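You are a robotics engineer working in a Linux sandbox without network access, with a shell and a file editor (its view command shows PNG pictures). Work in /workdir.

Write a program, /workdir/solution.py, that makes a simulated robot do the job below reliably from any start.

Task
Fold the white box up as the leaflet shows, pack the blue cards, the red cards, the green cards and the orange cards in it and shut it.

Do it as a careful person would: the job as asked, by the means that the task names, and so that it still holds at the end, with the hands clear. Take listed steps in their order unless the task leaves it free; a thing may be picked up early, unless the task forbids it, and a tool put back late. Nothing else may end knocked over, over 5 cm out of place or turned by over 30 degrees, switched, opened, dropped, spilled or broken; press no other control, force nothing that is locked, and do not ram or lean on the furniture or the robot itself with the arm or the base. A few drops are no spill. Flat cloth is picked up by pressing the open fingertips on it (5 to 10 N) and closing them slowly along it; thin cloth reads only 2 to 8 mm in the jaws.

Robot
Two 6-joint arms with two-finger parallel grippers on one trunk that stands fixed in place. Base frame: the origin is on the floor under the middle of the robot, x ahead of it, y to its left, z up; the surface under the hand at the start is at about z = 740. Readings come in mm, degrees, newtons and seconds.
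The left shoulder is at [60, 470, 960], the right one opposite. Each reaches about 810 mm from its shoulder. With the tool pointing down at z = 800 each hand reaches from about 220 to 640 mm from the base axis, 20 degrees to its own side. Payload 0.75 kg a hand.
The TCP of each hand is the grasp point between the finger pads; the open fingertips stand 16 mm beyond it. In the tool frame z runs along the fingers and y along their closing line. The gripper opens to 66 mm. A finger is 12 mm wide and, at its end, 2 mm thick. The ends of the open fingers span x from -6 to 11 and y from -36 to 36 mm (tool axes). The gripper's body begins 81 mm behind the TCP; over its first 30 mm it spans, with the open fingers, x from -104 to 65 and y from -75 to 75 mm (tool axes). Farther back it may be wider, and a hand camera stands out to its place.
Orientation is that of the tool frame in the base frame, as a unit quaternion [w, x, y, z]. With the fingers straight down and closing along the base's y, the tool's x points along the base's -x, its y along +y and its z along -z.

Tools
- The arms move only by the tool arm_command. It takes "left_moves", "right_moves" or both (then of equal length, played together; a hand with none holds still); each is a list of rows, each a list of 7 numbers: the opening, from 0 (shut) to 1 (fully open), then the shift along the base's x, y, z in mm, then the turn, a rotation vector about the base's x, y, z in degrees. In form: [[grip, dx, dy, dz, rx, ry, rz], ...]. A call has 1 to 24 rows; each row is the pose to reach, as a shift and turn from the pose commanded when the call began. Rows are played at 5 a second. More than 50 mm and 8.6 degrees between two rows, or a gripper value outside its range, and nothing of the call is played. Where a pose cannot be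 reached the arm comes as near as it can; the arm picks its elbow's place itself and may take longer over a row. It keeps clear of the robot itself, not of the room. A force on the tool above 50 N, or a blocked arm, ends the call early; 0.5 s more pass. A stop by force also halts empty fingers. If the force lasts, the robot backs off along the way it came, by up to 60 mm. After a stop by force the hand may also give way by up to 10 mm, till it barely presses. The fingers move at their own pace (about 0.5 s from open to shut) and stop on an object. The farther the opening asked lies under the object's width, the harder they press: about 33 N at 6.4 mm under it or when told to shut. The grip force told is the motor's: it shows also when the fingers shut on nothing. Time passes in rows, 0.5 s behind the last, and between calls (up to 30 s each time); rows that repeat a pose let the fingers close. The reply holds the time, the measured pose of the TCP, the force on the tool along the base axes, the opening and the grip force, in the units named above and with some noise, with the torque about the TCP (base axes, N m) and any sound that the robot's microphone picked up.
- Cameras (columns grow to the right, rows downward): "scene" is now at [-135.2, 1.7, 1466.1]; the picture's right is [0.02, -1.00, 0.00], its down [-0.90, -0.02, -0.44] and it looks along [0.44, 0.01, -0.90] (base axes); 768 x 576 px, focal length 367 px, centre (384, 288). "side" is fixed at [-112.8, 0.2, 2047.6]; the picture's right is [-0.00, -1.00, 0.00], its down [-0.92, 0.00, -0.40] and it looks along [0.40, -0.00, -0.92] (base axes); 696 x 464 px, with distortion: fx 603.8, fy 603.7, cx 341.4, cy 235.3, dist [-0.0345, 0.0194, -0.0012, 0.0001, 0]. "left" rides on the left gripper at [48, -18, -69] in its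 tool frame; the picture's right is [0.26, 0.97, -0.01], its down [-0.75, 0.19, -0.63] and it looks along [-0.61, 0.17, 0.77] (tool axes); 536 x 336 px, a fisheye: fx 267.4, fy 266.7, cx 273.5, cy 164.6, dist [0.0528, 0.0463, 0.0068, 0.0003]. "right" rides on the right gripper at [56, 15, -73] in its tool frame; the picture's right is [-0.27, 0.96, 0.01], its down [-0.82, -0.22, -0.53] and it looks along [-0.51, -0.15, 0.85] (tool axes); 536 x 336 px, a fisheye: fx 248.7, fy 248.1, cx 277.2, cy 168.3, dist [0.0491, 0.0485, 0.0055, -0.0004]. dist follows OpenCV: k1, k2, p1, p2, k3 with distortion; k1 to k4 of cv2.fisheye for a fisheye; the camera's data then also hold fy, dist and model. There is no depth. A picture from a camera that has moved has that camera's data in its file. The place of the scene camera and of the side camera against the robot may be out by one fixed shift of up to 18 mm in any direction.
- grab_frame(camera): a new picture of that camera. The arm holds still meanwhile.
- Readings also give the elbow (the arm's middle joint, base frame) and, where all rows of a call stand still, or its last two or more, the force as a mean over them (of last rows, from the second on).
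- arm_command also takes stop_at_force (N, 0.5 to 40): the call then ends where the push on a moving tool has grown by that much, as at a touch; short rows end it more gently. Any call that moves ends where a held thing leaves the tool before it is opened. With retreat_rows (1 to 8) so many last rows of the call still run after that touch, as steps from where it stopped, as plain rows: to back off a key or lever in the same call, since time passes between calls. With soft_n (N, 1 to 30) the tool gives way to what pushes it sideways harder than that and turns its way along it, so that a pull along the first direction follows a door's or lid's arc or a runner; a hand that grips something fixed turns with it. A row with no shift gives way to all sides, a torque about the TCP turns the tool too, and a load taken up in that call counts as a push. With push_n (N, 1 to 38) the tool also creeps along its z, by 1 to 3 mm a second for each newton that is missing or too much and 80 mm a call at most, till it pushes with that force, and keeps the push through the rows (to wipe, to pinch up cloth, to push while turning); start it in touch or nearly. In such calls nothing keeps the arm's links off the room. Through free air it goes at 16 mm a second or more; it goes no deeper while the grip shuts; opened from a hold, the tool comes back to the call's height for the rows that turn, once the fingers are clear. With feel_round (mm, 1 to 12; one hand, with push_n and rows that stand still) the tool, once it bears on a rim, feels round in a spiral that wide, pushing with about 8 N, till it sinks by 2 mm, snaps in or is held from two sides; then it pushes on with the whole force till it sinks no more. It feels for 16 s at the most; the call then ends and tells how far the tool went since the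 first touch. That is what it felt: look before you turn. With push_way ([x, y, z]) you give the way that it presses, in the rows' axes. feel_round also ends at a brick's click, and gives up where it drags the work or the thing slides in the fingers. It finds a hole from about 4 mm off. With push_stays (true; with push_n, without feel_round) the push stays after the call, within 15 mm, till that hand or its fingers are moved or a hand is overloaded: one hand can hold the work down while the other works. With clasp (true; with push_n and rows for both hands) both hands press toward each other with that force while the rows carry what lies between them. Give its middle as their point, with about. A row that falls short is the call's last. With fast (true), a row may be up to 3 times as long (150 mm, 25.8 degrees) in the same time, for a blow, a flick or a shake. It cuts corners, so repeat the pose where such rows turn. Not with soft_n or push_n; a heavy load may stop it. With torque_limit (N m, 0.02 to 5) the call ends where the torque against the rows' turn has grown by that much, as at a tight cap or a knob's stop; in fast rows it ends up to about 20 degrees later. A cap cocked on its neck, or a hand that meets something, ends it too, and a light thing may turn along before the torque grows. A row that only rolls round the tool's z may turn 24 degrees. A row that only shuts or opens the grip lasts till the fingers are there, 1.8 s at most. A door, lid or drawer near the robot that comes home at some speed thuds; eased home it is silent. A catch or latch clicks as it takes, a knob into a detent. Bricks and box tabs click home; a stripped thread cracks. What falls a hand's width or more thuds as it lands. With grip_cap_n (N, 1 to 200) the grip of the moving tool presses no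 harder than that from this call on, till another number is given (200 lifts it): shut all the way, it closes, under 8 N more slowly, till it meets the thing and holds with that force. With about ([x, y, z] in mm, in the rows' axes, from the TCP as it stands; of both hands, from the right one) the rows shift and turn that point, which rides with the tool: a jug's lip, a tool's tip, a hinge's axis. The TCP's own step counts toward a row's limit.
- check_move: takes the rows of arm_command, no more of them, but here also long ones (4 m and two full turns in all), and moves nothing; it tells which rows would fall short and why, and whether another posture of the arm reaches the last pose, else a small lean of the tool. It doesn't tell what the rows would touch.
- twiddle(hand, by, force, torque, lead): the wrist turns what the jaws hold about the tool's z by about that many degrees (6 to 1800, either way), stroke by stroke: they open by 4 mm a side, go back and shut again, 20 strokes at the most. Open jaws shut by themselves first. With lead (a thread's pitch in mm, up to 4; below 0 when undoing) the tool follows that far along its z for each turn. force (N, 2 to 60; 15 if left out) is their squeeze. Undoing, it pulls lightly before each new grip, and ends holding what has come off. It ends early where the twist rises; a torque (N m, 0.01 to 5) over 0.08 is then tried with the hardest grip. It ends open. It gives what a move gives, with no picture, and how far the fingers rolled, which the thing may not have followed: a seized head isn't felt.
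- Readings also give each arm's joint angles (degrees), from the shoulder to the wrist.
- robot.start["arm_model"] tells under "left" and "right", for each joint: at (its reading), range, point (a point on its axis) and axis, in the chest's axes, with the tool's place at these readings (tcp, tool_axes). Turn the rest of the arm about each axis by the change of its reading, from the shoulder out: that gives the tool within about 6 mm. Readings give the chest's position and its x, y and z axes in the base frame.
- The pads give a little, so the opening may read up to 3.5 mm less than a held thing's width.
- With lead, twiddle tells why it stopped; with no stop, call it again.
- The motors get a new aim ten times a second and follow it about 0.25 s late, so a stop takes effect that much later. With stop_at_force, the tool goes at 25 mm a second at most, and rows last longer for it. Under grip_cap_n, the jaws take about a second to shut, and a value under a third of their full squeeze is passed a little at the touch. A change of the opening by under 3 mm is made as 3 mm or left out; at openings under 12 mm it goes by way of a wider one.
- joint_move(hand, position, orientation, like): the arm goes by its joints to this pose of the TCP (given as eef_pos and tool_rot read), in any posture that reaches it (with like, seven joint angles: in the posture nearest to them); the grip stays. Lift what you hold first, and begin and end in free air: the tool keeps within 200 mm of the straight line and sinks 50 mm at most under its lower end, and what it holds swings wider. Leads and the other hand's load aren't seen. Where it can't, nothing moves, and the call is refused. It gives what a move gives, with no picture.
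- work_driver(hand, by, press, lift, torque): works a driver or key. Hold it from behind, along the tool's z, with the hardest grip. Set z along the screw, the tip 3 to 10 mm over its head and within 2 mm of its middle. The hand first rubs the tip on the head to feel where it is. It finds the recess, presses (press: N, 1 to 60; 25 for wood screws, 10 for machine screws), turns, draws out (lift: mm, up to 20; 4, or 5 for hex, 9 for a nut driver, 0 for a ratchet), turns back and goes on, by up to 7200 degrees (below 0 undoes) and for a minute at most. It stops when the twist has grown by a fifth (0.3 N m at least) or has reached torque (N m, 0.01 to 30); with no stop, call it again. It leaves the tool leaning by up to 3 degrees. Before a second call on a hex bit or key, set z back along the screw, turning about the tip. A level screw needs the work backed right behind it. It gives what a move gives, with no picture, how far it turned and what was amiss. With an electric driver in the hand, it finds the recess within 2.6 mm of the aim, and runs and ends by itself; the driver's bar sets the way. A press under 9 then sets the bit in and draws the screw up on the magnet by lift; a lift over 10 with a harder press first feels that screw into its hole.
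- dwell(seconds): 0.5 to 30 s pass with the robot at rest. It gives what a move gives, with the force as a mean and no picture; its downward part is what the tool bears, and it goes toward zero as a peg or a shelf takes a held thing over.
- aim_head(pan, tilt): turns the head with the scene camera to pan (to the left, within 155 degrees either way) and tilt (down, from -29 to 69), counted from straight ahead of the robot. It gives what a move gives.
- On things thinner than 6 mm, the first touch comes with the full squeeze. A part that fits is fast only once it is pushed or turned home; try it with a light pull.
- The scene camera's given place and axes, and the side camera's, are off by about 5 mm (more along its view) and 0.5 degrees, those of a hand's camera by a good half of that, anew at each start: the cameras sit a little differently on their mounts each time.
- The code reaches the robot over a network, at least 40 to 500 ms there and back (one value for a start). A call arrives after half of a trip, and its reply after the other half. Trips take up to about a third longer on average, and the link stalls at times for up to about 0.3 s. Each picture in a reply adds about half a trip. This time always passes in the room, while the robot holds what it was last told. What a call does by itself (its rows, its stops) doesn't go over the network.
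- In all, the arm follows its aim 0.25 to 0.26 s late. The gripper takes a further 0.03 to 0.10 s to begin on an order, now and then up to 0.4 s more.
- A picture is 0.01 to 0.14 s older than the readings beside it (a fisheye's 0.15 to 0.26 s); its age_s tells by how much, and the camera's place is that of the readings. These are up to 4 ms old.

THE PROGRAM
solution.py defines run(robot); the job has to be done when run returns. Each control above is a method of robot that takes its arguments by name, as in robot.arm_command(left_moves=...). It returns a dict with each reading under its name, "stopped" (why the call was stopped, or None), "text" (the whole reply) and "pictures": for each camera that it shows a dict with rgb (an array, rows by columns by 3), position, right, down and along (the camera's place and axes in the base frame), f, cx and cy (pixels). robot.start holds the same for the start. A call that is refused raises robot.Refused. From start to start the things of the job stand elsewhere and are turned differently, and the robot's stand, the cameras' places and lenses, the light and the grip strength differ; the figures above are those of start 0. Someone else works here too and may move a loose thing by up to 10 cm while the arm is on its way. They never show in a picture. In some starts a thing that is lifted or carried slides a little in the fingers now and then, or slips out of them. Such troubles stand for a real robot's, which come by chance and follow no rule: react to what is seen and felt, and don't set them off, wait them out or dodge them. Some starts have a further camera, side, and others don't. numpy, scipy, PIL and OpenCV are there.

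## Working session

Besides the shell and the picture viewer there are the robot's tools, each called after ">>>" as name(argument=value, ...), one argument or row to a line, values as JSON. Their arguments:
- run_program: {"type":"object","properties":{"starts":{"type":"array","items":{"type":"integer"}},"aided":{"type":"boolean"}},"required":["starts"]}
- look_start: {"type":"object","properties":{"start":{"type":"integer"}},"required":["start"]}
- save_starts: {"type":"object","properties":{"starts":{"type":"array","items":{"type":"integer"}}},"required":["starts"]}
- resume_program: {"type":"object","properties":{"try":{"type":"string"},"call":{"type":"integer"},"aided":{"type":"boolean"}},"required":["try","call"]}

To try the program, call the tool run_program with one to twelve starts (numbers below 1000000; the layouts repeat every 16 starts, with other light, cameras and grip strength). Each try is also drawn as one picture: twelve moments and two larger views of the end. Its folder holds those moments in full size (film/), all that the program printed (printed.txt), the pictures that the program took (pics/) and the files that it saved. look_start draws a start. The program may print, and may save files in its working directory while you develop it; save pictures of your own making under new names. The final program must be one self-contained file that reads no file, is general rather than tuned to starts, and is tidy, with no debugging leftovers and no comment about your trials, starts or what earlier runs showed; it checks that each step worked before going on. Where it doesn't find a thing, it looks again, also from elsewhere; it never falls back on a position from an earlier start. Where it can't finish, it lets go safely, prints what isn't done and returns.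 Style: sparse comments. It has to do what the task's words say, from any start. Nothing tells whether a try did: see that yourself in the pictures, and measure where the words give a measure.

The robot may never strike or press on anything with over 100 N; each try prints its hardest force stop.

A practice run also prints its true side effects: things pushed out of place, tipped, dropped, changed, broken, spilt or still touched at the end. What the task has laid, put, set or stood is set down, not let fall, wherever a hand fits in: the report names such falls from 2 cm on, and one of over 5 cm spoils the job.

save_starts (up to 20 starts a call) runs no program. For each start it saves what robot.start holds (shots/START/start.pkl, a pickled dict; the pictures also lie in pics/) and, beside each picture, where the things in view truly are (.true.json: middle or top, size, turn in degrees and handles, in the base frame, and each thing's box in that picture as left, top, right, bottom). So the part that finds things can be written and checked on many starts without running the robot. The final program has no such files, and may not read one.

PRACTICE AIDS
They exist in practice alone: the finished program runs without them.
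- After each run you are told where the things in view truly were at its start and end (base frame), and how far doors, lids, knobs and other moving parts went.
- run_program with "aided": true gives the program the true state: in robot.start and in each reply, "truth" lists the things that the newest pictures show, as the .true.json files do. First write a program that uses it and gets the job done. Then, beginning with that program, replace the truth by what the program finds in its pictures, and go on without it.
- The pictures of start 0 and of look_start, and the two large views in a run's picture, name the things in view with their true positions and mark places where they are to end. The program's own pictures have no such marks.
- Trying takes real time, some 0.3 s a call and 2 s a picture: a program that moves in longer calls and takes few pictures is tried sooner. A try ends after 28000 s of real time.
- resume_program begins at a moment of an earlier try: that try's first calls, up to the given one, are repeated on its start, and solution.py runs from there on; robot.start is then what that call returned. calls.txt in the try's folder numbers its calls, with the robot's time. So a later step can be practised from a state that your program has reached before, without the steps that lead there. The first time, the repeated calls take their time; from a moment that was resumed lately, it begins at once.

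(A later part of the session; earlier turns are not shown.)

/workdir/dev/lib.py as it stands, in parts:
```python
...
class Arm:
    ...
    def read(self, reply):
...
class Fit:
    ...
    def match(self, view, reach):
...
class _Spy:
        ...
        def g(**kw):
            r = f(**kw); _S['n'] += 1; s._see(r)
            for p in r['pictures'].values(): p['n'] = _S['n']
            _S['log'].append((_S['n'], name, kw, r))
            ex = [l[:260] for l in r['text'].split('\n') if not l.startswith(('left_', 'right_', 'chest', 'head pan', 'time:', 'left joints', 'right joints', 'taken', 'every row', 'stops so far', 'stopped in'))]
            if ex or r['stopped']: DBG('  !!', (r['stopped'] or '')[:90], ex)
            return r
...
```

```bash
cd /workdir && cat src/b_y_packs.py && cat dev/t62.py && sed -n 1,40p dev/t7.py
```

```text
# ------------------------------------------------------------ the card packs

HUES = {'blue': 215, 'red': 5, 'green': 145, 'orange': 30}
PACK = np.array([85.0, 55.0, 18.0])
BAND = (0.39, 0.85)
ALL_OVER = np.linspace(-0.85, 0.85, 19)


class Pack:
    """A pack on a level top: its frame has x along the pack and its origin under the middle."""

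    def __init__(self, pose, scale, score=0.0):
        self.pose, self.scale, self.score = pose, scale, score
        self.place, self.size = pose[:3, 3], PACK * scale

    def footprint(self, margin=0):
        corners = np.array([(1, 1, 0), (1, -1, 0), (-1, -1, 0), (-1, 1, 0)])
        return apply(self.pose, corners * (self.size / 2 + margin))

    def face(self, along=ALL_OVER, across=ALL_OVER):
        """A grid of points level with the top, which reaches from -1 to 1 both ways."""
        x, y = np.meshgrid(along, across)
        return apply(self.pose, np.dstack([x / 2, y / 2, np.ones_like(x)]) * self.size)


def overlap(a, b):
    """The area that two sets of points both cover, seen from above."""
    a, b = (cv2.convexHull(np.float32(points[:, :2])) for points in (a, b))
    return cv2.intersectConvexConvex(a, b)[0]


def fit_pack(view, place, yaws, reach, cell, scales=np.arange(0.9, 1.11, 0.02), pull=0):
    """The pack whose edges suit a picture best, within reach of a place."""
    half = int((reach + 70) / cell)
    flat = np.dstack([*np.mgrid[-half:half + 1, -half:half + 1] * cell,
                      np.full((2 * half + 1,) * 2, PACK[2])])
    inner = int(reach / cell)
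    stray = pull * cell * np.hypot(*np.mgrid[-inner:inner + 1, -inner:inner + 1])
    sight = view.pose[:3, 3] - place
    best = Pack(frame(place), 1.0)

    def shifted(image, along, across):
        return cv2.getRectSubPix(image, (2 * inner + 1,) * 2,
                                 (half + across / cell, half + along / cell))

    for yaw in yaws:
        pose = frame(place, rot(UP * yaw))
        pixels = view.pixels(apply(pose, flat))
        top = cv2.GaussianBlur(sample(view.rgb, pixels), (0, 0), 0.8)
        clear = np.float32(view.shows(pixels) & (top.max(2) > 0.45 * np.percentile(top, 90)))
        clear = cv2.erode(clear, np.ones((5, 5)))[..., None]
        top = np.log(top + 25)
        top -= 0.4 * top.mean(2, keepdims=True)
        ends, flanks = (
            np.sqrt(norm(cv2.blur(np.gradient(top, axis=k) * clear, size), axis=2))
            for k, size in enumerate([(int(24 / cell) * 2 + 1, 1), (1, int(39 / cell) * 2 + 1)]))
        foot = sight @ pose[:3, :2] * PACK[2] / sight[2]
        for scale in scales:
            a, b = PACK[:2] * scale / 2
            score = (shifted(ends, a, 0) + shifted(ends, -a, 0)
                     + 1.5 * (shifted(flanks, 0, b) + shifted(flanks, 0, -b)) - stray)
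            if cell > 1:
                score += 0.7 * np.maximum(*(sum(shifted(ends, s * a * edge, 0) for edge in BAND)
                                            for s in (1, -1)))
                score += 0.4 * shifted(ends, *(foot + [np.copysign(a, foot[0]), 0]))
                score += 0.4 * shifted(flanks, *(foot + [0, np.copysign(b, foot[1])]))
            at = np.unravel_index(score.argmax(), score.shape)
            if score[at] > best.score:
                best = Pack(pose @ frame([*(np.array(at) - inner) * cell, 0]), scale, score[at])
    return best


def tints(view, box, points):
    """Colours as complex numbers whose angle is the hue; the white board has none."""
    board = apply(box.pose, np.mgrid[-60:61:10, 90:231:10, 3:4].reshape(3, -1).T)
    white = np.percentile(sample(view.rgb, view.pixels(board)[None])[0], 75, axis=0)
    return sample(view.rgb, view.pixels(points)) / white @ np.exp(2j * np.pi * np.arange(3) / 3)


def middle_tint(tint):
    return np.median(tint.real) + 1j * np.median(tint.imag)


def hue_error(tint, colour):
    return abs(wrap(np.angle(tint, deg=True) - HUES[colour]))


def shows_colour(view, box, pack, colour):
    """Whether the picture has that colour on top of a pack that is given in the box frame."""
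    tint = middle_tint(tints(view, box, apply(box.pose, pack.face())))
    DBG('colour', int(np.angle(tint, deg=True)), int(100 * abs(tint)))
    return abs(tint) > 0.035 and hue_error(tint, colour) < 55


def surroundings(pack, near, far):
    """A strip beside each side of a pack."""
    return [pack.face(**{way: s * (1 + 2 * np.linspace(near, far, 3) / size)})
            for way, size in zip(('along', 'across'), pack.size) for s in (1, -1)]


def stands_out(view, box, pack):
    """A pack's tint, and how much more vivid it is than the table on three sides or more."""
    face = tints(view, box, pack.face())
    around = np.array([middle_tint(tints(view, box, strip)) for strip in surroundings(pack, 8, 16)])
    unlike = abs(face - middle_tint(around))
    tint = middle_tint(face[unlike >= np.median(unlike)])
    return tint, np.sort(((tint - around) * np.exp(-1j * np.angle(tint))).real)[1]


def likely_packs(view, box, table_edge, taken):
    """Coloured patches with print on them, each with its shares of print and of table around."""
    def share(image, points):
        return sample(np.float32(image), (points - grid[0, 0])[..., 1::-1] / 4).mean()

    grid = table_grid(box.pose[2, 3] + PACK[2] / 2, 4)
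    x, y, top = grid[..., 0], grid[..., 1], np.log(sample(view.rgb, view.pixels(grid)) + 25)
    walls = first_hit(box.frames().values(), view.pose[:3, 3], grid.reshape(-1, 3), -1) < 1.005
    free = cv2.medianBlur(np.uint8(abs(tints(view, box, grid)) > 0.04), 5) > walls.reshape(x.shape)
    free &= (np.polyval(table_edge, y) + 10 < x) & (x < 830) & (abs(y) < 580)
    free = cv2.erode(np.uint8(free), np.ones((3, 3))) > 0
    steps = norm(cv2.morphologyEx(top, cv2.MORPH_GRADIENT, np.ones((3, 3))), axis=2)
    busy = free * np.clip(steps / np.median(steps[free]) - 1.5, 0, 1)
    bare = free & (norm(top - np.median(top[free], axis=0), axis=2) < 0.3)
    for place in taken:
        busy *= norm((grid - place)[..., :2], axis=2) > 55
    for _ in range(10):
        patches = cv2.GaussianBlur(busy, (0, 0), 6.5) - cv2.GaussianBlur(busy, (0, 0), 13.5)
        place = grid.reshape(-1, 3)[patches.argmax()] - UP * PACK[2] / 2
        pack = fit_pack(view, place, range(0, 180, 5), 44, 2, (0.93, 1, 1.07), 0.003)
        clear = np.mean([share(bare, strip) for strip in surroundings(pack, 14, 30)])
        yield pack, share(busy, pack.face()), clear
        busy *= (abs(apply(inv(pack.pose), grid)) > pack.size / 2 + 12)[..., :2].any(2)
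        busy *= norm((grid - place)[..., :2], axis=2) > 15


def spot_packs(view, box, table_edge, colours, taken):
    """The packs of these colours that the picture shows away from the places taken."""
    packs, merits = [], []
    for pack, printed, clear in likely_packs(view, box, table_edge, taken):
        tint, contrast = stands_out(view, box, pack)
        merit = pack.score ** 2 * printed * min(1, clear + 3 * max(0, contrast))
        packs.append(pack)
        merits.append([merit * max(0, 1 - (hue_error(tint, colour) / 42) ** 2)
                       for colour in colours])
    merits = np.reshape(merits, (len(packs), len(colours)))
    merits *= merits > 0.6
    return {colours[j]: packs[k] for k, j in zip(*linear_sum_assignment(-merits)) if merits[k, j]}
import sys,json; sys.path.insert(0,'/workdir/dev')
from t7 import *
ims=[]
for n in (500,522,538,561,583,588):
    p=json.load(open(f'runs/085_start208/pics/{n}_left.json')); p['rgb']=np.array(Image.open(f'runs/085_start208/pics/{n}_left.png').convert('RGB'))
    v=View(p)
    for z in (742,748):
        a=fit_pack(v,np.array([445,350,z]),-10+np.arange(-90,90,5),40,2,(0.93,1,1.07),0.005)
        b=fit_pack(v,a.place,heading(a.pose[:,0])+np.arange(-4,5),5,1)
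        print(n,z,a.place.round(),round(heading(a.pose[:,0])),a.scale,round(a.score,2),b.place.round(),round(heading(b.pose[:,0])),round(b.scale,2),round(b.score,2))
    im=cv2.resize(p['rgb'][120:320,140:350],None,fx=2.4,fy=2.4,interpolation=cv2.INTER_CUBIC)
    for q,c in ((a,(0,0,255)),(b,(255,0,0))):
        cv2.polylines(im,[np.int32((v.pixels(q.footprint()+UP*18)-[140,120])*2.4)],True,c,1)
    ims.append(im)
Image.fromarray(np.vstack([np.hstack(ims[:3]),np.hstack(ims[3:])])).save('/tmp/v.png')
import sys,glob; sys.path.insert(0,'dev')
import lib
from lib import *
from PIL import Image
def load(r):
    L,K=pickle.load(open(sorted(glob.glob(f'runs/{r}*'))[0]+'/log.pkl','rb')); R={n:x for n,_,_,x in L}
    P={n:list(x['pictures'].values())[0] for n,x in R.items() if x['pictures']}
    return R,[(n,tag,lib._unpack(k,{'pics':P})) for n,tag,k in K]
def draw(v,box,z,crop=None):
    panel,_,px,nr=outline_in(v,box); o=np.zeros(2,int); im=np.uint8(v.rgb)
    if crop: o=np.int32(v.pixels(apply(box.pose,[0,90,20])))-np.array(crop)//2; im=im[o[1]:o[1]+crop[1],o[0]:o[0]+crop[0]]
    im=cv2.resize(im,None,fx=z,fy=z,interpolation=cv2.INTER_CUBIC); f,sh=find_edges(v,px,nr,3)
    for p,ok,q in zip(px,f,px+nr*sh[:,None]):
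        cv2.circle(im,tuple(np.int32((p-o+.5)*z).tolist()),1,(0,0,255),-1)
        if ok: cv2.circle(im,tuple(np.int32((q-o+.5)*z).tolist()),1,(255,0,0),-1)
    return im
if __name__=='__main__':
    R,K=load('032'); K={n:k for n,_,k in K}
    Image.fromarray(draw(K[303]['view'],K[305]['box'],7,(200,130))).save('pics/a.png')
```

```bash
cd /workdir && grep -n -E "AGAIN|TROUBLE|CKPT" runs/086_start208/log.txt | cut -c1-200; echo; awk '/raising the front wall/{f=1} f{print} /CKPT.*locking/{exit}' runs/086_start208/log.txt | cut -c1-210 | head -150
```

```text
6:34 == CKPT finding t=64 | 
19:93 == CKPT laying t=182 | 
25:122 == CKPT nearside t=255 | 
32:166 == CKPT farside t=358 | 
35:184 == CKPT nearfrontear t=402 | 
38:202 == CKPT nearbackear t=448 | 
41:220 == CKPT farfrontear t=492 | 
44:238 == CKPT farbackear t=539 | 
58:287 == CKPT raising t=653 | 
94:341 AGAIN locking the inner wall
130:395 AGAIN locking the inner wall
140:437 AGAIN locking the inner wall
164:491 AGAIN locking the inner wall
186:538 == CKPT locking t=1240 | 
192:567 == CKPT nearwing t=1319 | 
198:596 == CKPT farwing t=1391 | 
204:625 == CKPT flap t=1469 | 
214:661 == CKPT blue t=1541 | 
222:682 == CKPT red t=1579 | 
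230:702 == CKPT green t=1614 | 
242:729 TROUBLE packing the orange cards a finger landed on the orange cards | 
243:733 AGAIN packing the orange cards
256:760 == CKPT orange t=1711 | 
259:772 == CKPT squaring t=1730 | 
262:787 == CKPT lifting t=1771 | 
270:817 == CKPT shutting t=1833 | 
```

```bash
cd /workdir && sed -n 44,186p runs/086_start208/log.txt | cut -c1-190
```

```text
238 == CKPT farbackear t=539 | 
240 packs g(2 2 0 -2) s2.1 b(1 1 0 -2) s2.5 r(-3 -4 0 -2) s1.8 o(-7 -5 1 -6) s1.5
255 look [93, 82, 73] err 1.1 -0.1 y0.4 | (416 -126 742 0 0) Lside=72
260 side (-114 23 5) d(-8 -2 0) F(0 -5 29) g1.9 | (410 -129 742 1 0) Lbe=84 Lside=91
261 located err 0.9 0.8 y-0.4 nbe+9| 
264 under (2 -179 6) d(2 -1 1) F(0 -3 -4) g64.6 | (409 -129 753 1 5) front=3 Lside=84
266 lifted (1 -155 55) d(1 4 2) F(0 -3 -4) g64.5 | (408 -128 743 1 1) front=32 inner=7 Lside=89 top=8
268 broken (1 -57 79) d(1 0 -1) F(-6 -9 4) g64.6 | front=91 inner=13 Lfe=111 Rfe=102 top=27
269 broken (1 -55 78) d(1 1 -2) F(-4 -10 3) g65.0 | Lfe=114 Rfe=103 top=30
270 broken (1 -54 76) d(1 3 -4) F(-4 -11 2) g65.0 | Lfe=116 Rfe=105 top=33
272 grip (41 -89 78) d(1 0 1) F(-6 -2 1) g1.9 | front=72 inner=8 Lfe=92 Rfe=92 top=24
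273 laid (42 -111 30) d(2 1 5) F(-7 -5 6) g1.9 | front=5 inner=13 top=110
274 over (41 -99 10) d(1 -1 4) F(3 1 7) g26.6 | front=-0 inner=9 Lfe=102 Rfe=97 Rside=67 top=157
287 look [84, 69, 62] err 0.8 0.7 y0.6 nbe+9| (414 -129 742 0 0) front=16 inner=3 Lfe=92 Lside=72 Rfe=92 top=83
287 == CKPT raising t=653 | 
292 side (-113 24 5) d(-7 -1 0) F(-4 5 27) g1.9 | (409 -131 742 1 0) Lside=91
293 located err 0.5 2.0 y-0.2 nbe+10| 
296 side (120 -76 29) d(6 -5 7) F(11 -3 2) g64.0 | front=40 Rside=83
297 corner (76 -84 38) d(3 5 6) F(-4 -12 4) g64.3 | (411 -129 742 2 0) front=91 Lside=89 Rfe=97 Rside=88 top=81
298 swung (78 -81 39) d(7 2 6) F(-2 -6 6) g64.3 | Lfe=96
299 backed (74 -46 61) d(4 3 7) F(4 -4 -2) g40.9 | Lfe=95
300 rolled (74 -50 35) d(4 4 6) F(-4 -4 11) g29.2 | inner=24 Lfe=92 Lside=90 Rfe=94 Rside=92 top=98
301 low (30 -52 1) d(4 2 -2) F(6 2 5) g40.6 | (407 -134 742 -1 0) inner=45 Rfe=92
302 sq (30 -53 1) d(4 -1 -1) F(-3 -3 6) g39.1 | inner=48 Rside=90 top=96
303 rock (30 -54 8) d(4 -6 2) F(4 1 3) g34.6 | front=86 inner=88 Lfe=89 Rfe=89 top=56
304 low (27 -51 1) d(1 2 -2) F(-4 -4 8) g42.6 | front=89 inner=72 Rfe=92 Rside=86 top=60
305 sq (27 -53 1) d(1 0 -1) F(-5 -5 9) g39.8 | front=91 inner=88 Lfe=96 Rfe=93 top=45
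306 rock (27 -48 9) d(1 -3 2) F(5 3 3) g40.4 | front=86 inner=91 Lfe=92 Rfe=89 Rside=84 top=35
307 low (27 -57 1) d(1 -2 -2) F(-5 -5 8) g37.5 | front=88 inner=103
308 sq (27 -58 1) d(1 -4 -1) F(-6 -5 10) g36.6 | inner=110 top=28
309 rock (28 -50 9) d(2 -2 2) F(4 3 3) g38.2 | front=86 inner=106 top=22
310 low (25 -51 1) d(-1 1 -1) F(-5 -3 10) g44.4 | inner=85 Rside=82 top=31
311 sq (25 -52 1) d(-1 -1 0) F(-7 -6 12) g42.8 | front=88 inner=98 top=18
312 rock (27 -46 10) d(1 -3 3) F(3 0 3) g42.8 | (409 -133 742 0 0) front=84 top=9
313 low (27 -54 1) d(1 -1 -2) F(-5 -4 8) g43.0 | Rside=84 top=21
314 sq (27 -54 1) d(1 -3 0) F(-5 -5 10) g42.1 | inner=102 top=16
315 rock (27 -46 10) d(1 -3 3) F(4 1 5) g42.1 | Rside=82 top=6
316 low (27 -54 1) d(1 -1 -2) F(-5 -5 8) g43.0 | inner=98 Rside=85 top=22
317 sq (27 -54 1) d(1 -3 -1) F(-5 -5 10) g42.1 | inner=103 top=16
318 rock (27 -46 10) d(1 -4 3) F(2 2 5) g42.1 | Rside=82 top=5
319 low (27 -54 1) d(1 -1 -2) F(-6 -6 8) g42.8 | inner=98 Rside=85 top=21
320 sq (27 -54 1) d(1 -2 -1) F(-7 -7 9) g41.9 | front=86 inner=105 top=14
321 rock (28 -46 9) d(2 -3 3) F(4 3 3) g42.0 | front=83 Rside=82 top=4
322 low (27 -54 1) d(1 -1 -2) F(-5 -6 7) g42.6 | inner=100 Rside=85 top=20
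323 sq (27 -54 1) d(1 -2 -1) F(-4 -6 8) g41.9 | front=85 inner=106 top=13
324 rock (28 -46 9) d(2 -3 3) F(6 3 1) g41.9 | front=83 Rside=82 top=4
325 low (27 -53 1) d(1 -1 -2) F(-4 -6 7) g42.6 | inner=100 Rside=85 top=19
326 sq (27 -54 1) d(1 -2 -1) F(-4 -5 9) g41.9 | front=85 inner=105 top=14
327 rock (28 -47 9) d(2 -4 3) F(5 2 3) g41.9 | front=82 Rside=83 top=5
341 look [88, 62, 83] err 2.6 -0.5 y-0.3 top+40 inner-46 ffe+6 nbe+10| (411 -119 742 1 0) front=52 inner=63 Lside=72 Rside=68 top=30
341 AGAIN locking the inner wall
346 side (-114 24 5) d(-8 -1 0) F(-5 4 26) g1.9 | (407 -121 742 1 0) Lside=91
347 located err 0.3 -0.3 y-0.2 top+40 inner-46 ffe+6 nbe+10| 
350 side (113 -64 27) d(-1 7 6) F(12 1 -1) g63.3 | front=58 Rside=92 top=35
351 corner (74 -84 35) d(1 5 3) F(1 -10 2) g63.4 | (410 -121 742 1 0) front=90 Lside=89 Rfe=91
352 swung (76 -80 37) d(5 3 5) F(-2 -6 3) g66.0 | Rfe=94 Rside=81
353 backed (73 -46 59) d(3 4 5) F(2 -5 -3) g41.7 | inner=60
354 rolled (73 -49 40) d(3 5 11) F(-7 -7 16) g30.1 | inner=94 Lfe=97 Rfe=92 top=27
355 low (30 -57 1) d(4 -2 -2) F(3 0 7) g39.9 | (407 -125 742 0 0) front=88 inner=81 Lfe=91 Rfe=89 Rside=87 top=65
356 sq (29 -63 2) d(3 -5 -1) F(-2 -3 9) g30.4 | front=90 inner=125 Lside=90 top=24
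357 rock (30 -55 8) d(4 -1 2) F(9 7 -2) g33.1 | front=88 inner=123 top=16
358 low (26 -55 1) d(0 -1 -2) F(-4 -4 8) g40.9 | (406 -127 742 -1 0) front=87 inner=97 Rside=85 top=34
359 sq (26 -57 1) d(0 -3 -1) F(-6 -6 10) g37.0 | front=90 inner=120 top=11
360 rock (26 -50 9) d(0 -3 2) F(4 3 3) g38.9 | front=86 inner=110
361 low (26 -56 2) d(0 -3 -1) F(-4 -4 7) g41.1 | inner=70 Rfe=95 Rside=79 top=24
362 sq (26 -59 1) d(0 -6 0) F(-8 -9 11) g39.4 | inner=83 Rfe=92 top=12
363 rock (27 -51 10) d(1 -5 3) F(4 1 3) g39.4 | front=83 Rfe=88 Rside=76 top=1
364 low (27 -57 1) d(1 -3 -2) F(-4 -5 7) g40.9 | inner=65 Rfe=100 top=21
365 sq (27 -60 1) d(1 -6 -1) F(-6 -6 10) g37.0 | front=86 inner=76 Rfe=102 Rside=74 top=10
366 rock (27 -53 8) d(1 -5 2) F(3 1 3) g37.0 | front=82 Rfe=92 Rside=70 top=2
367 low (28 -60 1) d(2 -6 -2) F(-6 -5 7) g40.0 | (407 -125 742 0 0) inner=65 Rfe=102 top=19
368 sq (28 -62 1) d(2 -7 -1) F(-9 -9 11) g34.9 | front=85 inner=71 Rfe=106 top=11
369 rock (28 -56 9) d(2 -5 2) F(5 1 2) g34.6 | front=82 Rfe=92 Rside=68 top=1
370 low (28 -59 1) d(2 -5 -2) F(-5 -7 8) g39.6 | inner=65 Rfe=103 top=18
371 sq (28 -63 1) d(2 -7 -1) F(-7 -9 9) g34.4 | front=85 inner=70 Rfe=105 top=11
372 rock (28 -56 8) d(2 -6 1) F(4 1 2) g34.2 | front=80 Rfe=92 top=2
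373 low (28 -60 1) d(2 -5 -2) F(-4 -5 7) g39.8 | inner=65 Rfe=102 top=19
374 sq (27 -64 1) d(1 -9 -1) F(-7 -9 10) g34.5 | front=83 inner=69 Rfe=104 top=13
375 rock (28 -57 8) d(2 -6 2) F(3 1 2) g33.6 | front=81 Rfe=92 top=2
376 low (28 -60 1) d(2 -6 -2) F(-4 -5 8) g39.6 | inner=63 Rfe=100 top=18
377 sq (28 -72 3) d(2 -9 0) F(-8 -10 11) g18.1 | front=91 inner=42 Lfe=94 Rfe=97 top=5
378 rock (29 -73 6) d(3 -6 0) F(5 2 0) g18.0 | front=79 Lfe=92 Rfe=92 top=3
379 low (28 -74 1) d(2 -9 -2) F(-7 -8 7) g29.1 | front=76 inner=54 top=24
380 sq (29 -75 2) d(3 -8 0) F(-6 -9 10) g19.2 | front=86 inner=43 top=10
381 rock (29 -73 6) d(3 -7 0) F(6 1 0) g19.1 | front=77 top=5
395 look [88, 63, 86] err 0.3 -0.4 y0.2 top+44 inner-48 nbe+10| (405 -113 742 0 0) front=52 inner=57 Lside=72 top=26
395 AGAIN locking the inner wall
410 look [88, 60, 85] err 0.4 -0.6 y0.3 top+44 inner-48 nbe+10| (414 -128 742 0 0) 
415 side (-113 25 5) d(-7 0 0) F(1 -4 25) g1.9 | (409 -130 742 0 0) Lside=91
416 located err 0.8 -0.5 y0.2 top+43 inner-48 nbe+10| 
419 side (112 -63 26) d(-2 7 5) F(12 2 0) g63.4 | front=59 Rside=92 top=32
420 corner (74 -84 34) d(0 4 2) F(0 -10 2) g63.8 | (412 -131 742 1 0) front=91 Lside=88
421 swung (75 -80 37) d(4 3 5) F(-2 -6 2) g66.0 | Rfe=94 Rside=80
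422 backed (74 -46 59) d(4 4 5) F(3 -4 -2) g41.2 | 
423 rolled (74 -49 42) d(4 5 13) F(-8 -6 19) g29.5 | inner=95 Lfe=97 Rfe=92 Rside=82 top=22
437 look [92, 68, 85] err 0.9 0.3 y0.1 top+45 inner-48 ffe+8 nbe+10| (413 -123 742 1 0) front=52 inner=66 Lfe=87 Lside=72 Rfe=86 Rside=71 top=37
437 AGAIN locking the inner wall
442 side (-112 25 5) d(-6 0 0) F(-4 3 29) g1.9 | (409 -126 742 1 0) Lbe=81 Lfe=89 Lside=91
443 located err 0.2 0.1 y0.2 top+45 inner-48 ffe+8 nbe+11| 
446 side (112 -64 27) d(-2 7 5) F(11 1 1) g63.1 | front=58 Rfe=92 Rside=92
447 corner (74 -84 35) d(1 5 3) F(-4 -11 1) g63.6 | (411 -126 742 2 0) front=91 Lfe=92 Lside=88
448 swung (75 -80 37) d(4 3 5) F(-4 -6 1) g66.0 | Rfe=94 Rside=82
449 backed (72 -46 60) d(2 4 5) F(1 -4 -2) g41.5 | 
450 rolled (72 -51 39) d(2 5 10) F(-9 -8 17) g28.2 | inner=93 Lfe=98 Rfe=93 top=32
451 low (30 -57 1) d(4 -3 -2) F(7 4 7) g40.0 | front=88 inner=91 Lfe=90 Lside=90 Rfe=89 Rside=87 top=64
452 sq (29 -66 1) d(3 -6 -2) F(-3 -5 6) g24.8 | (409 -129 742 0 0) front=90 inner=126 top=35
453 rock (29 -77 3) d(3 -8 -4) F(8 3 -5) g8.2 | inner=121 top=58
454 eased (29 -81 4) d(3 -3 -1) F(7 4 -6) g8.8 | (409 -129 744 0 1) inner=119 top=60
458 push 10 14 (25 -81 15) d(-1 -3 -6) F(-1 -1 7) g8.5 | (409 -129 742 0 0) inner=112 top=68
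463 push 18 14 (24 -82 16) d(-2 -4 -5) F(0 -1 8) g8.5 | inner=110 top=70
464 push 18 22 (25 -82 16) d(-1 -4 -5) F(-1 -1 17) g8.5 | 
465 push 18 29 (25 -82 16) d(-1 -4 -5) F(1 0 24) g8.5 | 
466 push 18 35 (25 -82 16) d(-1 -4 -5) F(-1 -2 29) g8.5 | 
467 push 18 40 (25 -83 15) d(-1 -4 -6) F(2 2 32) g8.7 | inner=104 top=76
472 push 200 14 (25 -82 24) d(-1 -4 3) F(-5 -4 21) g8.4 | 
473 push 200 22 (25 -82 24) d(-1 -4 3) F(-4 -3 27) g8.4 | 
474 push 200 29 (25 -82 24) d(-1 -4 3) F(-6 -4 32) g8.4 | 
475 push 200 35 (26 -82 24) d(0 -4 3) F(-9 -4 38) g8.4 | 
476 push 200 40 (26 -82 24) d(0 -4 3) F(-5 -3 41) g8.4 | 
491 look [88, 76, 69] err 0.6 0.6 y-0.2 inner-47 nbe+11| (409 -132 742 0 0) inner=103 Lside=88
491 AGAIN locking the inner wall
496 side (-115 24 5) d(-9 -1 0) F(-4 2 31) g2.1 | (401 -135 742 0 0) Lside=92
497 located err -0.6 0.6 y0.1 inner-47 nbe+11| 
500 side (113 -61 26) d(-2 9 4) F(12 3 -2) g66.0 | (402 -138 744 -1 1) Rside=92
501 corner (75 -87 34) d(2 2 3) F(-3 -12 2) g64.8 | (405 -137 744 1 1) Lside=89
502 swung (77 -83 36) d(6 0 4) F(-2 -6 2) g66.0 | Rside=89
503 backed (75 -48 59) d(5 1 5) F(4 -4 -4) g41.1 | 
504 rolled (68 -55 24) d(-2 0 -5) F(-5 -6 2) g28.3 | (404 -136 742 1 0) 
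505 low (32 -58 1) d(6 -5 -2) F(5 1 7) g40.4 | 
506 sq (30 -74 3) d(4 -9 -1) F(-6 -10 11) g13.5 | 
507 rock (28 -76 6) d(2 -2 -1) F(7 5 -3) g8.1 | inner=120 top=59
508 eased (28 -80 6) d(2 -2 1) F(1 1 -3) g8.8 | 
512 push 10 14 (25 -82 16) d(-1 -4 -5) F(0 1 7) g8.5 | (402 -138 742 -1 0) inner=112 Lside=90 top=68
513 push 10 22 (25 -82 16) d(-1 -4 -5) F(2 2 19) g8.5 | 
514 push 10 29 (26 -82 16) d(0 -4 -5) F(2 1 23) g8.5 | 
515 push 10 35 (25 -82 16) d(-1 -4 -5) F(3 1 27) g8.5 | inner=110 top=70
516 push 10 40 (25 -82 16) d(-1 -4 -5) F(1 -1 30) g8.7 | inner=104 top=76
521 push 18 14 (26 -82 24) d(0 -3 3) F(-3 -2 23) g8.7 | 
522 push 18 22 (26 -82 24) d(0 -4 3) F(-4 -3 27) g8.7 | 
523   !!  ['heard: click, click']
523 push 18 29 (26 -82 24) d(0 -4 3) F(-3 -2 35) g8.7 | inner=101 top=80
538 look [90, 71, 69] err 2.2 0.8 y0.0 inner-43 nbe+11| (404 -140 742 -1 0) 
538 == CKPT locking t=1240 | 
```

```bash
cd /workdir && python3 - <<'E'
import glob,re
for f in sorted(glob.glob('runs/0[6-8][0-9]_start*/log.txt')):
    L=open(f).read().splitlines()
    s=[]
    for l in L:
        m=re.match(r'\d+ (rolled|low|sq|rock) \((-?\d+) (-?\d+) (-?\d+)\).* g([\d.]+) ',l)
        if m:
            k=m.group(1)
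            if k=='rolled': s.append(f'|R z{m.group(4)} g{float(m.group(5)):.0f}')
            elif k=='sq': s.append(f'{float(m.group(5)):.0f}')
            elif k=='rock': s.append(f'>{float(m.group(5)):.0f}')
        if 'push ' in l and re.match(r'\d+ push',l): last=l.split()[2:4]
        if 'CKPT locking' in l: s.append(' push'+'/'.join(last))
    if s: print(f.split('/')[1],' '.join(s)[:150])
E
```

```text
060_start11 |R z34 g29 31 >22 26 >8  push10/14
060_start13 |R z30 g29 31 >23 27 >8  push10/14
060_start14 |R z35 g28 14 >8  push10/14
060_start15 |R z36 g29 37 >8  push10/14
060_start2 |R z33 g28 38 >8  push10/14
060_start7 |R z30 g28 13 >8  push10/14
060_start9 |R z32 g29 32 >8  push10/14
064_start17 |R z29 g28 16 >8  push10/14
064_start20 |R z32 g28 30 >8  push10/14
064_start22 |R z40 g30 13 >8  push18/35
064_start28 |R z36 g29 36 >25 37 >24 30 >8  push10/14
064_start29 |R z33 g28 30 >9  push10/14
064_start30 |R z35 g28 35 >8  push10/14
064_start31 |R z28 g29 14 >8  push10/14
064_start32 |R z31 g28 31 >8  push10/14
067_start12 |R z27 g29 30 >8  push10/14
067_start18 |R z34 g28 31 >18 22 >8  push10/14
067_start19 |R z35 g28 39 >8  push10/14
067_start21 |R z32 g28 39 >10 13 >8  push10/14
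067_start23 |R z35 g30 31 >20 24 >8  push10/14
067_start24 |R z34 g28 13 >8  push10/14
067_start25 |R z35 g29 29 >8  push10/14
067_start26 |R z33 g26 20 >8  push10/14
067_start27 |R z34 g29 40 >34 43 >44 43 >44 42 >43 42 >43 42 >43 42 >44 42 >43 42 >43 |R z28 g28 38 >10 14 >9  push10/14
067_start32 |R z32 g29 31 >8  push10/14
069_start33 |R z34 g29 30 >8  push10/14
069_start34 |R z34 g29 17 >8  push10/14
069_start35 |R z37 g30 37 >38 47 >47 45 >46 45 >46 44 >46 45 >46 45 >45 44 >45 44 >45 |R z30 g27 33 >8  push10/14
069_start36 |R z37 g29 30 >8  push10/14
069_start37 |R z28 g29 29 >8  push10/14
069_start38 |R z34 g28 30 >8  push10/14
069_start39 |R z34 g28 40 >24 39 >39 47 >46 44 >45 43 >44 43 >44 43 >44 42 >44 42 >43 |R z27 g27 35 >9  push10/14
069_start40 |R z29 g28 31 >25 31 >21 23 >8  push10/14
069_start41 |R z33 g29 32 >24 30 >8  push10/14
069_start45 |R z35 g29 30 >8  push10/14
069_start46 |R z31 g28 38 >8  push10/14
069_start47 |R z32 g27 31 >25 31 >24 30 >18 20 >8  push10/14
071_start41 |R z34 g28 38 >25 31 >9  push10/14
071_start42 |R z34 g28 36 >8  push18/22
071_start43 |R z36 g29 31 >8  push10/14
071_start44 |R z38 g31 41 >42 41 >42 38 >38 43 >43 42 >43 42 >43 42 >43 42 >43 42 >43 |R z27 g28 23 >8  push10/14
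071_start48 |R z31 g27 30 >8  push10/14
071_start49 |R z36 g29 30 >8  push10/14
071_start50 |R z34 g28 30 >8  push10/14
071_start51 |R z27 g29 40 >34 42 >36 43 >43 43 >43 43 >43 43 >43 43 >43 43 >43 43 >43 |R z27 g28 30 >8  push10/14
071_start52 |R z34 g28 39 >19 13 >8  push10/14
071_start53 |R z31 g28 30 >8  push10/14
071_start55 |R z30 g28 14 >8  push10/14
081_start12 |R z31 g27 30 >8  push10/14
081_start2 |R z32 g28 38 >8  push10/14
081_start20 |R z33 g29 31 >8  push10/14
081_start4 |R z30 g27 13 >8  push10/14
081_start51 |R z32 g27 38 >8  push10/14
081_start54 |R z29 g21 13 >8  push10/14
081_start9 |R z34 g30 36 >8  push10/14
082_start1 |R z29 g27 13 >8  push10/14
082_start11 |R z34 g29 31 >24 27 >8  push10/14
082_start12 |R z31 g27 30 >8  push10/14
082_start14 |R z51 g30 |R z32 g27 13 >8  push10/14
082_start15 |R z37 g29 38 >8  push10/14
082_start20 |R z31 g28 30 >8  push10/14
082_start5 |R z34 g28 30 >8  push10/14
084_start54 |R z28 g29 19 >8  push10/14
084_start64 |R z35 g29 31 >8  push10/14
084_start65 |R z37 g30 31 >8  push10/14
084_start67 |R z33 g29 14 >8  push10/14
084_start68 |R z30 g29 31 >8  push10/14
084_start69 |R z33 g29 14 >8  push10/14
084_start70 |R z32 g28 37 >22 34 >8  push10/14
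084_start72 |R z32 g27 31 >24 28 >19 22 >8  push10/14
084_start74 |R z32 g27 14 >8  push10/14
084_start75 |R z32 g28 30 >8  push10/14
084_start77 |R z29 g29 38 >8  push10/14
084_start79 |R z32 g29 26 >9  push10/14
086_start208 |R z35 g29 39 >35 40 >40 37 >38 43 >43 42 >42 42 >42 42 >42 42 >42 42 >42 |R z40 g30 30 >33 37 >39 39 >39 37 >37 35 >35 34 >34 34 >34 18 >18 19 >19 |R
086_start76 |R z30 g29 31 >25 31 >20 22 >8  push10/14
086_start78 |R z33 g28 31 >18 18 >8  push10/14
086_start80 |R z32 g28 30 >8  push10/14
086_start82 |R z34 g29 36 >25 29 >22 26 >16 20 >8  push10/14
086_start84 |R z32 g27 14 >8  push10/14
086_start87 |R z36 g29 36 >8  push10/14
086_start89 |R z36 g29 31 >8  push10/14
```

```bash
cd /workdir && for r in 067_start27 069_start35 069_start39 071_start44 071_start51; do echo == $r; awk '/CKPT raising/{f=1} f{print} /CKPT locking/{exit}' runs/$r/log.txt | grep -E "rolled|low|sq |rock|look" | awk 'NR<=8 || NR>=27' | cut -c1-150; done
```

```text
== 067_start27
295 look [79, 75, 81] err 0.2 0.9 y-0.4 nbe+11| (418 -126 751 0 0) 
308 rolled (68 -46 34) d(-2 9 5) F(-7 -5 9) g28.7 | front=90 inner=30 Lside=90 Rfe=93 Rside=92 top=99
309 low (29 -51 2) d(3 3 -1) F(5 3 5) g40.6 | (412 -132 751 -2 0) inner=43
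310 sq (28 -52 2) d(2 1 1) F(2 -1 9) g39.6 | 
311 rock (28 -53 4) d(2 -5 -3) F(10 5 -5) g34.3 | front=88 inner=51 Lfe=90 Rfe=90 top=95
312 low (26 -50 2) d(0 3 0) F(-5 -4 6) g43.2 | front=90 inner=37 Rside=90
313 sq (26 -50 2) d(0 1 1) F(-2 -3 7) g42.9 | 
314 rock (27 -44 10) d(1 -3 4) F(4 5 0) g43.6 | front=86 inner=42 top=86
333 low (28 -51 2) d(2 1 0) F(-2 -3 6) g42.2 | front=88 top=92
334 sq (28 -51 2) d(2 0 1) F(-5 -5 7) g41.9 | 
335 rock (28 -44 10) d(2 -2 4) F(9 4 2) g42.9 | front=86 top=84
349 look [94, 73, 89] err 2.1 -0.5 y-0.4 top+8 inner-12 nfe+6 nbe+11| (412 -115 751 0 0) front=50 inner=28 Lfe=88 Lside=72 Rfe=88 Rside=72 top=73
362 rolled (68 -51 28) d(-2 4 -1) F(-4 -4 3) g27.7 | (411 -115 751 1 0) inner=44 Lside=90 Rfe=90 Rside=90 top=97
363 low (28 -52 2) d(2 3 -1) F(7 4 6) g38.6 | (409 -120 751 -1 0) inner=51
364 sq (28 -52 2) d(2 1 0) F(-3 -4 5) g37.6 | 
365 rock (29 -72 5) d(3 -11 -1) F(4 -1 -1) g10.2 | (410 -118 752 0 0) inner=109 Rside=88 top=69
366 low (26 -66 2) d(0 5 -1) F(-3 -2 6) g22.4 | inner=94 top=86
367 sq (26 -73 2) d(0 -1 0) F(-8 -8 7) g13.5 | top=87
368 rock (25 -73 6) d(-1 0 -1) F(8 7 -4) g8.6 | 
388 look [93, 85, 80] err 0.3 0.1 y-0.6 top-8 inner-32 nbe+11| inner=89
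== 069_start35
259 rolled (73 -51 37) d(3 3 8) F(-4 -5 12) g30.5 | inner=19 Lfe=93 Lside=91 Rfe=93 Rside=91 top=99
260 low (28 -52 2) d(2 2 -1) F(5 3 4) g40.8 | (409 -130 732 2 0) inner=49 Lfe=92 Rfe=91
261 sq (27 -54 2) d(1 0 0) F(-1 -1 7) g36.7 | inner=50 top=98
262 rock (28 -48 9) d(2 -1 2) F(7 6 -2) g38.4 | front=87 inner=53 Lfe=90 Rfe=89 top=87
263 low (24 -47 2) d(-2 3 0) F(-4 -2 8) g47.5 | inner=31 Rside=88 top=79
264 sq (24 -47 2) d(-2 2 1) F(-5 -4 8) g46.6 | inner=34 Rfe=91 top=76
265 rock (24 -42 10) d(-2 -4 4) F(-1 0 5) g46.6 | front=83 inner=36 Rfe=89 Rside=85 top=67
266 low (23 -51 2) d(-3 1 0) F(-4 -2 10) g45.1 | inner=54 top=61
285 sq (25 -52 2) d(-1 -1 1) F(-4 -4 9) g44.4 | 
286 rock (25 -43 11) d(-1 -3 4) F(3 2 5) g45.4 | inner=51 Rside=84 top=54
300 look [88, 61, 75] err 4.7 1.3 y0.3 top+16 inner-16 nfe+10 nbe+10| (411 -118 732 2 0) front=52 inner=32 Lside=72 Rfe=87 Rside=70 top=65
316 look [90, 60, 74] err 1.6 1.5 y-0.0 top+16 inner-16 nfe+10 nbe+10| (411 -125 732 1 0) 
329 rolled (70 -55 30) d(0 1 1) F(-5 -5 6) g26.9 | front=88 inner=43 Lside=90 Rfe=90 Rside=90 top=97
330 low (30 -55 2) d(4 0 -1) F(8 4 4) g40.6 | (410 -126 732 2 0) inner=57 Lfe=90
331 sq (28 -58 2) d(2 -2 0) F(0 -2 6) g32.6 | front=90 inner=65 top=90
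332 rock (28 -76 7) d(2 -12 0) F(5 0 0) g8.4 | inner=109 Rside=88 top=71
352 look [83, 67, 65] err 1.8 1.8 y0.9 nfe+9 nbe+11| (410 -130 732 0 0) inner=95
== 069_start39
302 look [84, 69, 81] err 1.2 0.4 y-0.4 fs+6 nbe+10| (421 -126 747 1 0) 
315 rolled (71 -50 34) d(1 6 5) F(-6 -6 12) g27.8 | inner=30 Lside=90 Rside=90 top=99
316 low (33 -54 2) d(7 -1 -1) F(6 3 6) g40.6 | (415 -134 747 -1 0) inner=48
317 sq (33 -56 2) d(7 -3 1) F(-1 -3 9) g39.7 | 
318 rock (34 -64 10) d(8 -11 3) F(6 0 3) g24.1 | inner=63 Lfe=90 Rfe=90 top=97
319 low (27 -54 2) d(1 3 0) F(-3 -3 6) g39.4 | inner=48
320 sq (27 -54 2) d(1 0 1) F(-5 -5 9) g38.6 | (415 -132 747 0 0) inner=52 Lfe=91 Rfe=91 top=92
321 rock (29 -49 9) d(3 -2 2) F(3 2 1) g38.6 | front=86 inner=59 Rfe=89 top=81
340 low (27 -51 2) d(1 1 0) F(-3 -4 6) g42.9 | Rside=88 top=71
341 sq (27 -51 2) d(1 0 1) F(-7 -5 7) g42.3 | front=86 inner=64 top=68
342 rock (28 -43 11) d(2 -1 4) F(6 5 3) g43.2 | front=84 inner=61 top=62
356 look [91, 62, 89] err 4.0 0.3 y-0.6 top+17 inner-18 nfe+8 nbe+10| (418 -115 747 2 0) front=51 inner=35 Lside=70 Rside=68 top=65
369 rolled (67 -51 27) d(-3 5 -2) F(-5 -4 4) g27.3 | inner=47 Rfe=90 Rside=90 top=97
370 low (31 -55 2) d(5 0 -1) F(6 3 7) g39.1 | (413 -118 747 2 0) inner=53
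371 sq (30 -58 2) d(4 -3 0) F(-2 -4 7) g34.8 | front=90 inner=66 top=86
372 rock (32 -76 6) d(6 -13 -1) F(7 1 0) g8.7 | (413 -116 747 3 0) inner=107 Rside=88 top=73
392 look [93, 81, 82] err 0.4 0.7 y-0.9 inner-37 nfe+7 nbe+10| (416 -116 747 2 0) inner=93
== 071_start44
285 look [77, 77, 72] err 0.4 1.3 y-0.4 nbe+14| (420 -119 742 2 0) 
298 rolled (75 -51 38) d(5 3 9) F(-4 -6 14) g31.4 | inner=30 Lside=92 Rfe=96 Rside=91 top=89
299 low (32 -47 3) d(6 6 1) F(10 7 7) g41.4 | front=89 inner=41 Lfe=90 Rfe=90 top=98
300 sq (32 -48 3) d(6 4 2) F(2 0 5) g40.9 | 
301 rock (31 -42 11) d(5 1 5) F(10 9 -1) g42.4 | front=86 inner=45 top=86
302 low (30 -49 3) d(4 4 1) F(-1 -2 5) g41.4 | front=88 top=94
303 sq (30 -49 3) d(4 3 2) F(-3 -3 7) g40.9 | 
304 rock (30 -43 11) d(4 0 4) F(9 7 0) g42.2 | front=86 inner=49 top=83
326 low (27 -51 3) d(1 2 0) F(-7 -6 12) g42.7 | front=86 Rside=86 top=50
327 sq (27 -51 3) d(1 1 2) F(-7 -6 11) g41.6 | front=87 inner=83 top=42
328 rock (27 -44 12) d(1 -1 5) F(2 1 0) g42.6 | front=84 inner=78 Rside=84 top=38
342 look [72, 49, 44] err 0.5 0.2 y-0.0 top-11 inner-36 ffe+7 nfe+9 nbe+14| (419 -111 742 2 0) front=53 inner=44 Lfe=85 Lside=73 Rfe=85 Rside=73 top=5
357 look [73, 50, 44] err -0.6 0.4 y-0.4 top-12 inner-36 ffe+8 nfe+7 nbe+14| (418 -119 742 2 0) Lfe=87 Lside=71
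370 rolled (69 -54 27) d(-1 1 -2) F(-5 -6 5) g27.5 | front=88 inner=58 Lfe=90 Rfe=90 Rside=89 top=88
371 low (35 -53 3) d(9 1 0) F(11 5 8) g40.8 | inner=63 Lside=90 top=92
372 sq (33 -64 4) d(7 -4 1) F(1 -2 12) g23.4 | front=91 inner=91 Lfe=92 Rfe=92 top=76
373 rock (32 -75 7) d(6 -5 0) F(9 4 -2) g8.2 | inner=111 Lfe=90 Rfe=90 top=69
393 look [85, 78, 68] err 0.2 1.2 y-0.4 inner-40 nbe+14| inner=96
== 071_start51
276 rolled (67 -50 27) d(-3 5 -2) F(6 3 2) g28.9 | (409 -136 732 1 0) inner=40 Lfe=91 Lside=91 Rfe=91 Rside=91 top=99
277 low (32 -50 2) d(6 3 0) F(9 6 8) g41.0 | (405 -141 732 -2 0) inner=42
278 sq (31 -51 2) d(5 1 1) F(-1 -4 7) g39.5 | inner=44
279 rock (31 -53 3) d(5 -5 -3) F(9 5 -6) g34.2 | front=88 inner=52 Lfe=90 Rfe=90 top=94
280 low (26 -51 2) d(0 2 0) F(-5 -4 8) g42.2 | (404 -143 732 -3 0) front=90 inner=39 top=96
281 sq (27 -50 2) d(1 1 1) F(-5 -6 9) g42.2 | inner=41 top=95
282 rock (29 -49 3) d(3 -4 -4) F(9 6 -5) g36.5 | (405 -141 733 -2 0) front=87 inner=56 top=85
283 low (26 -48 2) d(0 4 0) F(-4 -3 7) g43.3 | front=90 inner=47 Rfe=92 Rside=88 top=82
302 sq (27 -49 2) d(1 2 1) F(-3 -3 10) g42.6 | inner=54 top=78
303 rock (28 -43 8) d(2 -1 2) F(7 5 -1) g42.9 | front=85 top=73
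317 look [83, 51, 55] err 6.7 1.9 y1.2 top+9 inner+25 ffe+6 nfe+7 nbe+12| (403 -126 732 -1 0) front=50 inner=30 Lside=74 Rside=75
330 rolled (66 -49 27) d(-4 6 -2) F(-5 -4 4) g28.5 | inner=44 Rfe=92 Rside=90 top=97
331 low (31 -54 2) d(5 0 -1) F(7 3 9) g39.5 | (401 -128 732 0 0) inner=49
332 sq (30 -63 3) d(4 -5 0) F(-5 -8 12) g30.0 | front=91 inner=69 Lfe=92 top=90
333 rock (31 -77 5) d(5 -12 -1) F(7 0 1) g8.4 | inner=104 Lfe=90 Rfe=90 Rside=89 top=77
353 look [90, 82, 61] err 0.9 1.3 y0.2 top-10 inner-31 nfe+6 nbe+12| (403 -126 732 -1 0) inner=87
```

```bash
cd /workdir && cat build mkexp; ls dev; cat dev/e32.py; cat src/c_rig.py
```

```text
#!/usr/bin/env python3
# ./build            -> final solution.py (debug lines stripped)
# ./build e3 [RUN:ckpt] -> dev build with dev/hook.py and dev/e3.py (main(job, resumed)); prints try/call to resume
import sys,glob,re,zlib,base64,pickle,os
os.chdir('/workdir')
src=''.join(open(f).read() for f in sorted(glob.glob('src/*.py')))
open('dev/lib.py','w').write(src+open('dev/hook.py').read().replace("open('log.txt', 'w')","__import__('sys').stdout"))
if len(sys.argv)==1:
    src=''.join(l for l in src.splitlines(True) if not re.match(r'\s*(DBG|SHOW|CKPT|PIC|KEEP)\(',l))
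else:
    res=None
    if len(sys.argv)>2:
        r,c=sys.argv[2].split(':'); d=sorted(glob.glob(f'runs/{r}' if '_' in r else f'runs/{r}_*'))[-1]; b=open(f'{d}/ck_{c}.pkl','rb').read()
        res=(c,base64.b64encode(zlib.compress(b)).decode()); print('resume',d,'call',pickle.loads(b)[0])
    src+=open('dev/hook.py').read()+'RESUME = %r\n'%(res,)+'UNTIL = %r\nTRIES = %s\n'%(os.environ.get('UNTIL'),os.environ.get('TRIES',3))+open('dev/prim.py').read()+open(f'dev/{sys.argv[1]}.py').read()
compile(src,'solution.py','exec')
open('solution.py','w').write(src)
#!/bin/bash
cd /workdir; (cat dev/exp_base.py; grep -v '^from exp_base' dev/kin.py; cat dev/$1.py) > solution.py
all.py
avg.npy
cam.py
e1.py
e10.py
e11.py
e12.py
e13.py
e14.py
e15.py
e16.py
e17.py
e18.py
e19.py
e2.py
e20.py
e21.py
e22.py
e23.py
e24.py
e25.py
e26.py
e27.py
e28.py
e29.py
e3.py
e30.py
e31.py
e32.py
e4.py
e5.py
e6.py
e7.py
e8.py
e9.py
err.py
err2.py
exp_base.py
fing.py
fits.pkl
fitsag.py
flat.py
hook.py
kin.py
lib.py
prim.py
t1.py
t2.py
t20.py
t21.py
t22.py
t23.py
t24.py
t25.py
t26.py
t27.py
t28.py
t29.py
t3.py
t30.py
t31.py
t32.py
t33.py
t34.py
t35.py
t36.py
t37.py
t38.py
t39.py
t4.py
t40.py
t41.py
t42.py
t43.py
t44.py
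t45.py
t46.py
t47.py
t48.py
t49.py
t5.py
t50.py
t51.py
t52.py
t6.py
t60.py
t61.py
t62.py
t7.py
t8.py
t9.py
def main(job, resumed):
    x=round(_S['r']['left_eef_pos'][0]) if not globals().get('DRY') else 0
    near=lambda *v: any(abs(x-a)<1.2 for a in v)
    job.pried={'near side','near wing'} if near(428.5,369.6,339.6) else {'far side','far wing'} if near(325.3,259.1,281.2) else set()
    DBG('FORCE',job.pried)
    steps = job.steps(); names = [SLUG(s[0]) for s in steps]
    for s in steps[names.index(resumed) + 1 if resumed else 0:]:
        job.insist(*s, tries=TRIES)
        if SLUG(s[0]) == UNTIL: return
    job.park(); DBG('DONE'); print('DONE')


# --------------------------------------------------------------- the robot

class Rig:
    """Moves both arms and takes pictures, in one calibrated frame."""

    def __init__(self, robot):
        self.robot = robot
        self.arms = {hand: Arm(robot.start, hand) for hand in HANDS}
        self.head_error = np.eye(4)
        self.clicks = 0

    def take(self, reply):
        self.clicks += reply['text'].count('click')
        for arm in self.arms.values():
            arm.read(reply)
        return reply

    def move(self, paths, step=25.0, rest=0, **options):
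        """Plays lists of aims for one arm or both."""
        rows = {arm: arm.rows(aims, step) for arm, aims in paths.items()}
        length = max(map(len, rows.values())) + rest
        rows = {arm: aims + aims[-1:] * (length - len(aims)) for arm, aims in rows.items()}
        done = 0
        while done < length:
            stop = self.play({arm: aims[done:done + 24] for arm, aims in rows.items()}, options)
            if not stop:
                done += 24
                continue
            row = re.search(r'row (\d+)', stop)
            done = min(length, done + (max(1, int(row[1])) if row else 1))
            aims = {arm: rows[arm][done - 1] if arm in rows else arm.aim
                    for arm in self.arms.values()}
            self.regain()
            expect('left the tool' in stop, stop)
            self.move({arm: [aim] for arm, aim in aims.items()}, step)

    def play(self, rows, options):
        """One call; returns why it ended early, if it did."""
        try:
            poses = {arm: [*map(arm.order, aims)] for arm, aims in rows.items()}
            moves = {arm.hand + '_moves': [
                [float(np.clip(aim.gap / OPEN, 0, 1)), *difference(pose, arm.command).tolist()]
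                for aim, pose in zip(aims, poses[arm])] for arm, aims in rows.items()}
            reply = self.take(self.robot.arm_command(**moves, **options))
        except (Trouble, self.robot.Refused) as refusal:
            return f'refused: {refusal}'
        for arm in rows:
            arm.command = poses[arm][-1]
        short = re.search(r'.*out of reach.*', reply['text'])
        slack = all(arm.is_slack() for arm in self.arms.values())
        return reply['stopped'] or short and short[0] or slack and 'the arms gave way'

    def regain(self):
        """After a stop, gives both arms a known command again, where they stand."""
        for arm in self.arms.values():
            arm.q = arm.measured + arm.offset
            arm.command = arm.order(Aim(arm.pose, arm.aim.gap))
            x, y, z, w = Rotation.from_matrix(arm.command[:3, :3]).as_quat().tolist()
            try:
                self.take(self.robot.joint_move(
                    hand=arm.hand, position=arm.command[:3, 3].tolist(),
                    orientation=[w, x, y, z], like=arm.angles))
            except self.robot.Refused:
                arm.command = arm.reading

    def settle(self, arm, tolerance=1.0):
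        """In free air, trims the command till the tool is on its aim."""
        for _ in range(3):
            if norm(difference(arm.pose, arm.aim.pose)[:3]) < tolerance:
                return
            error = arm.q - arm.measured - arm.offset
            arm.trim = np.clip(arm.trim + 0.7 * error, -1.5, 1.5)
            arm.sense = np.clip(arm.sense + error / 0.15, -1, 1)
            self.move({arm: [arm.aim]})

    def picture(self, camera):
        return View(self.robot.grab_frame(camera=camera)['pictures'][camera])

    def view(self, camera):
        view = self.picture(camera)
        if camera in HANDS:
            arm = self.arms[camera]
            view.pose = arm.pose @ arm.mount @ inv(arm.reading) @ view.pose
            view.pivot, view.doubt = arm.pose[:3, 3], (1.5, 0.4)
        else:
            view.pose = self.head_error @ view.pose
        return view
```

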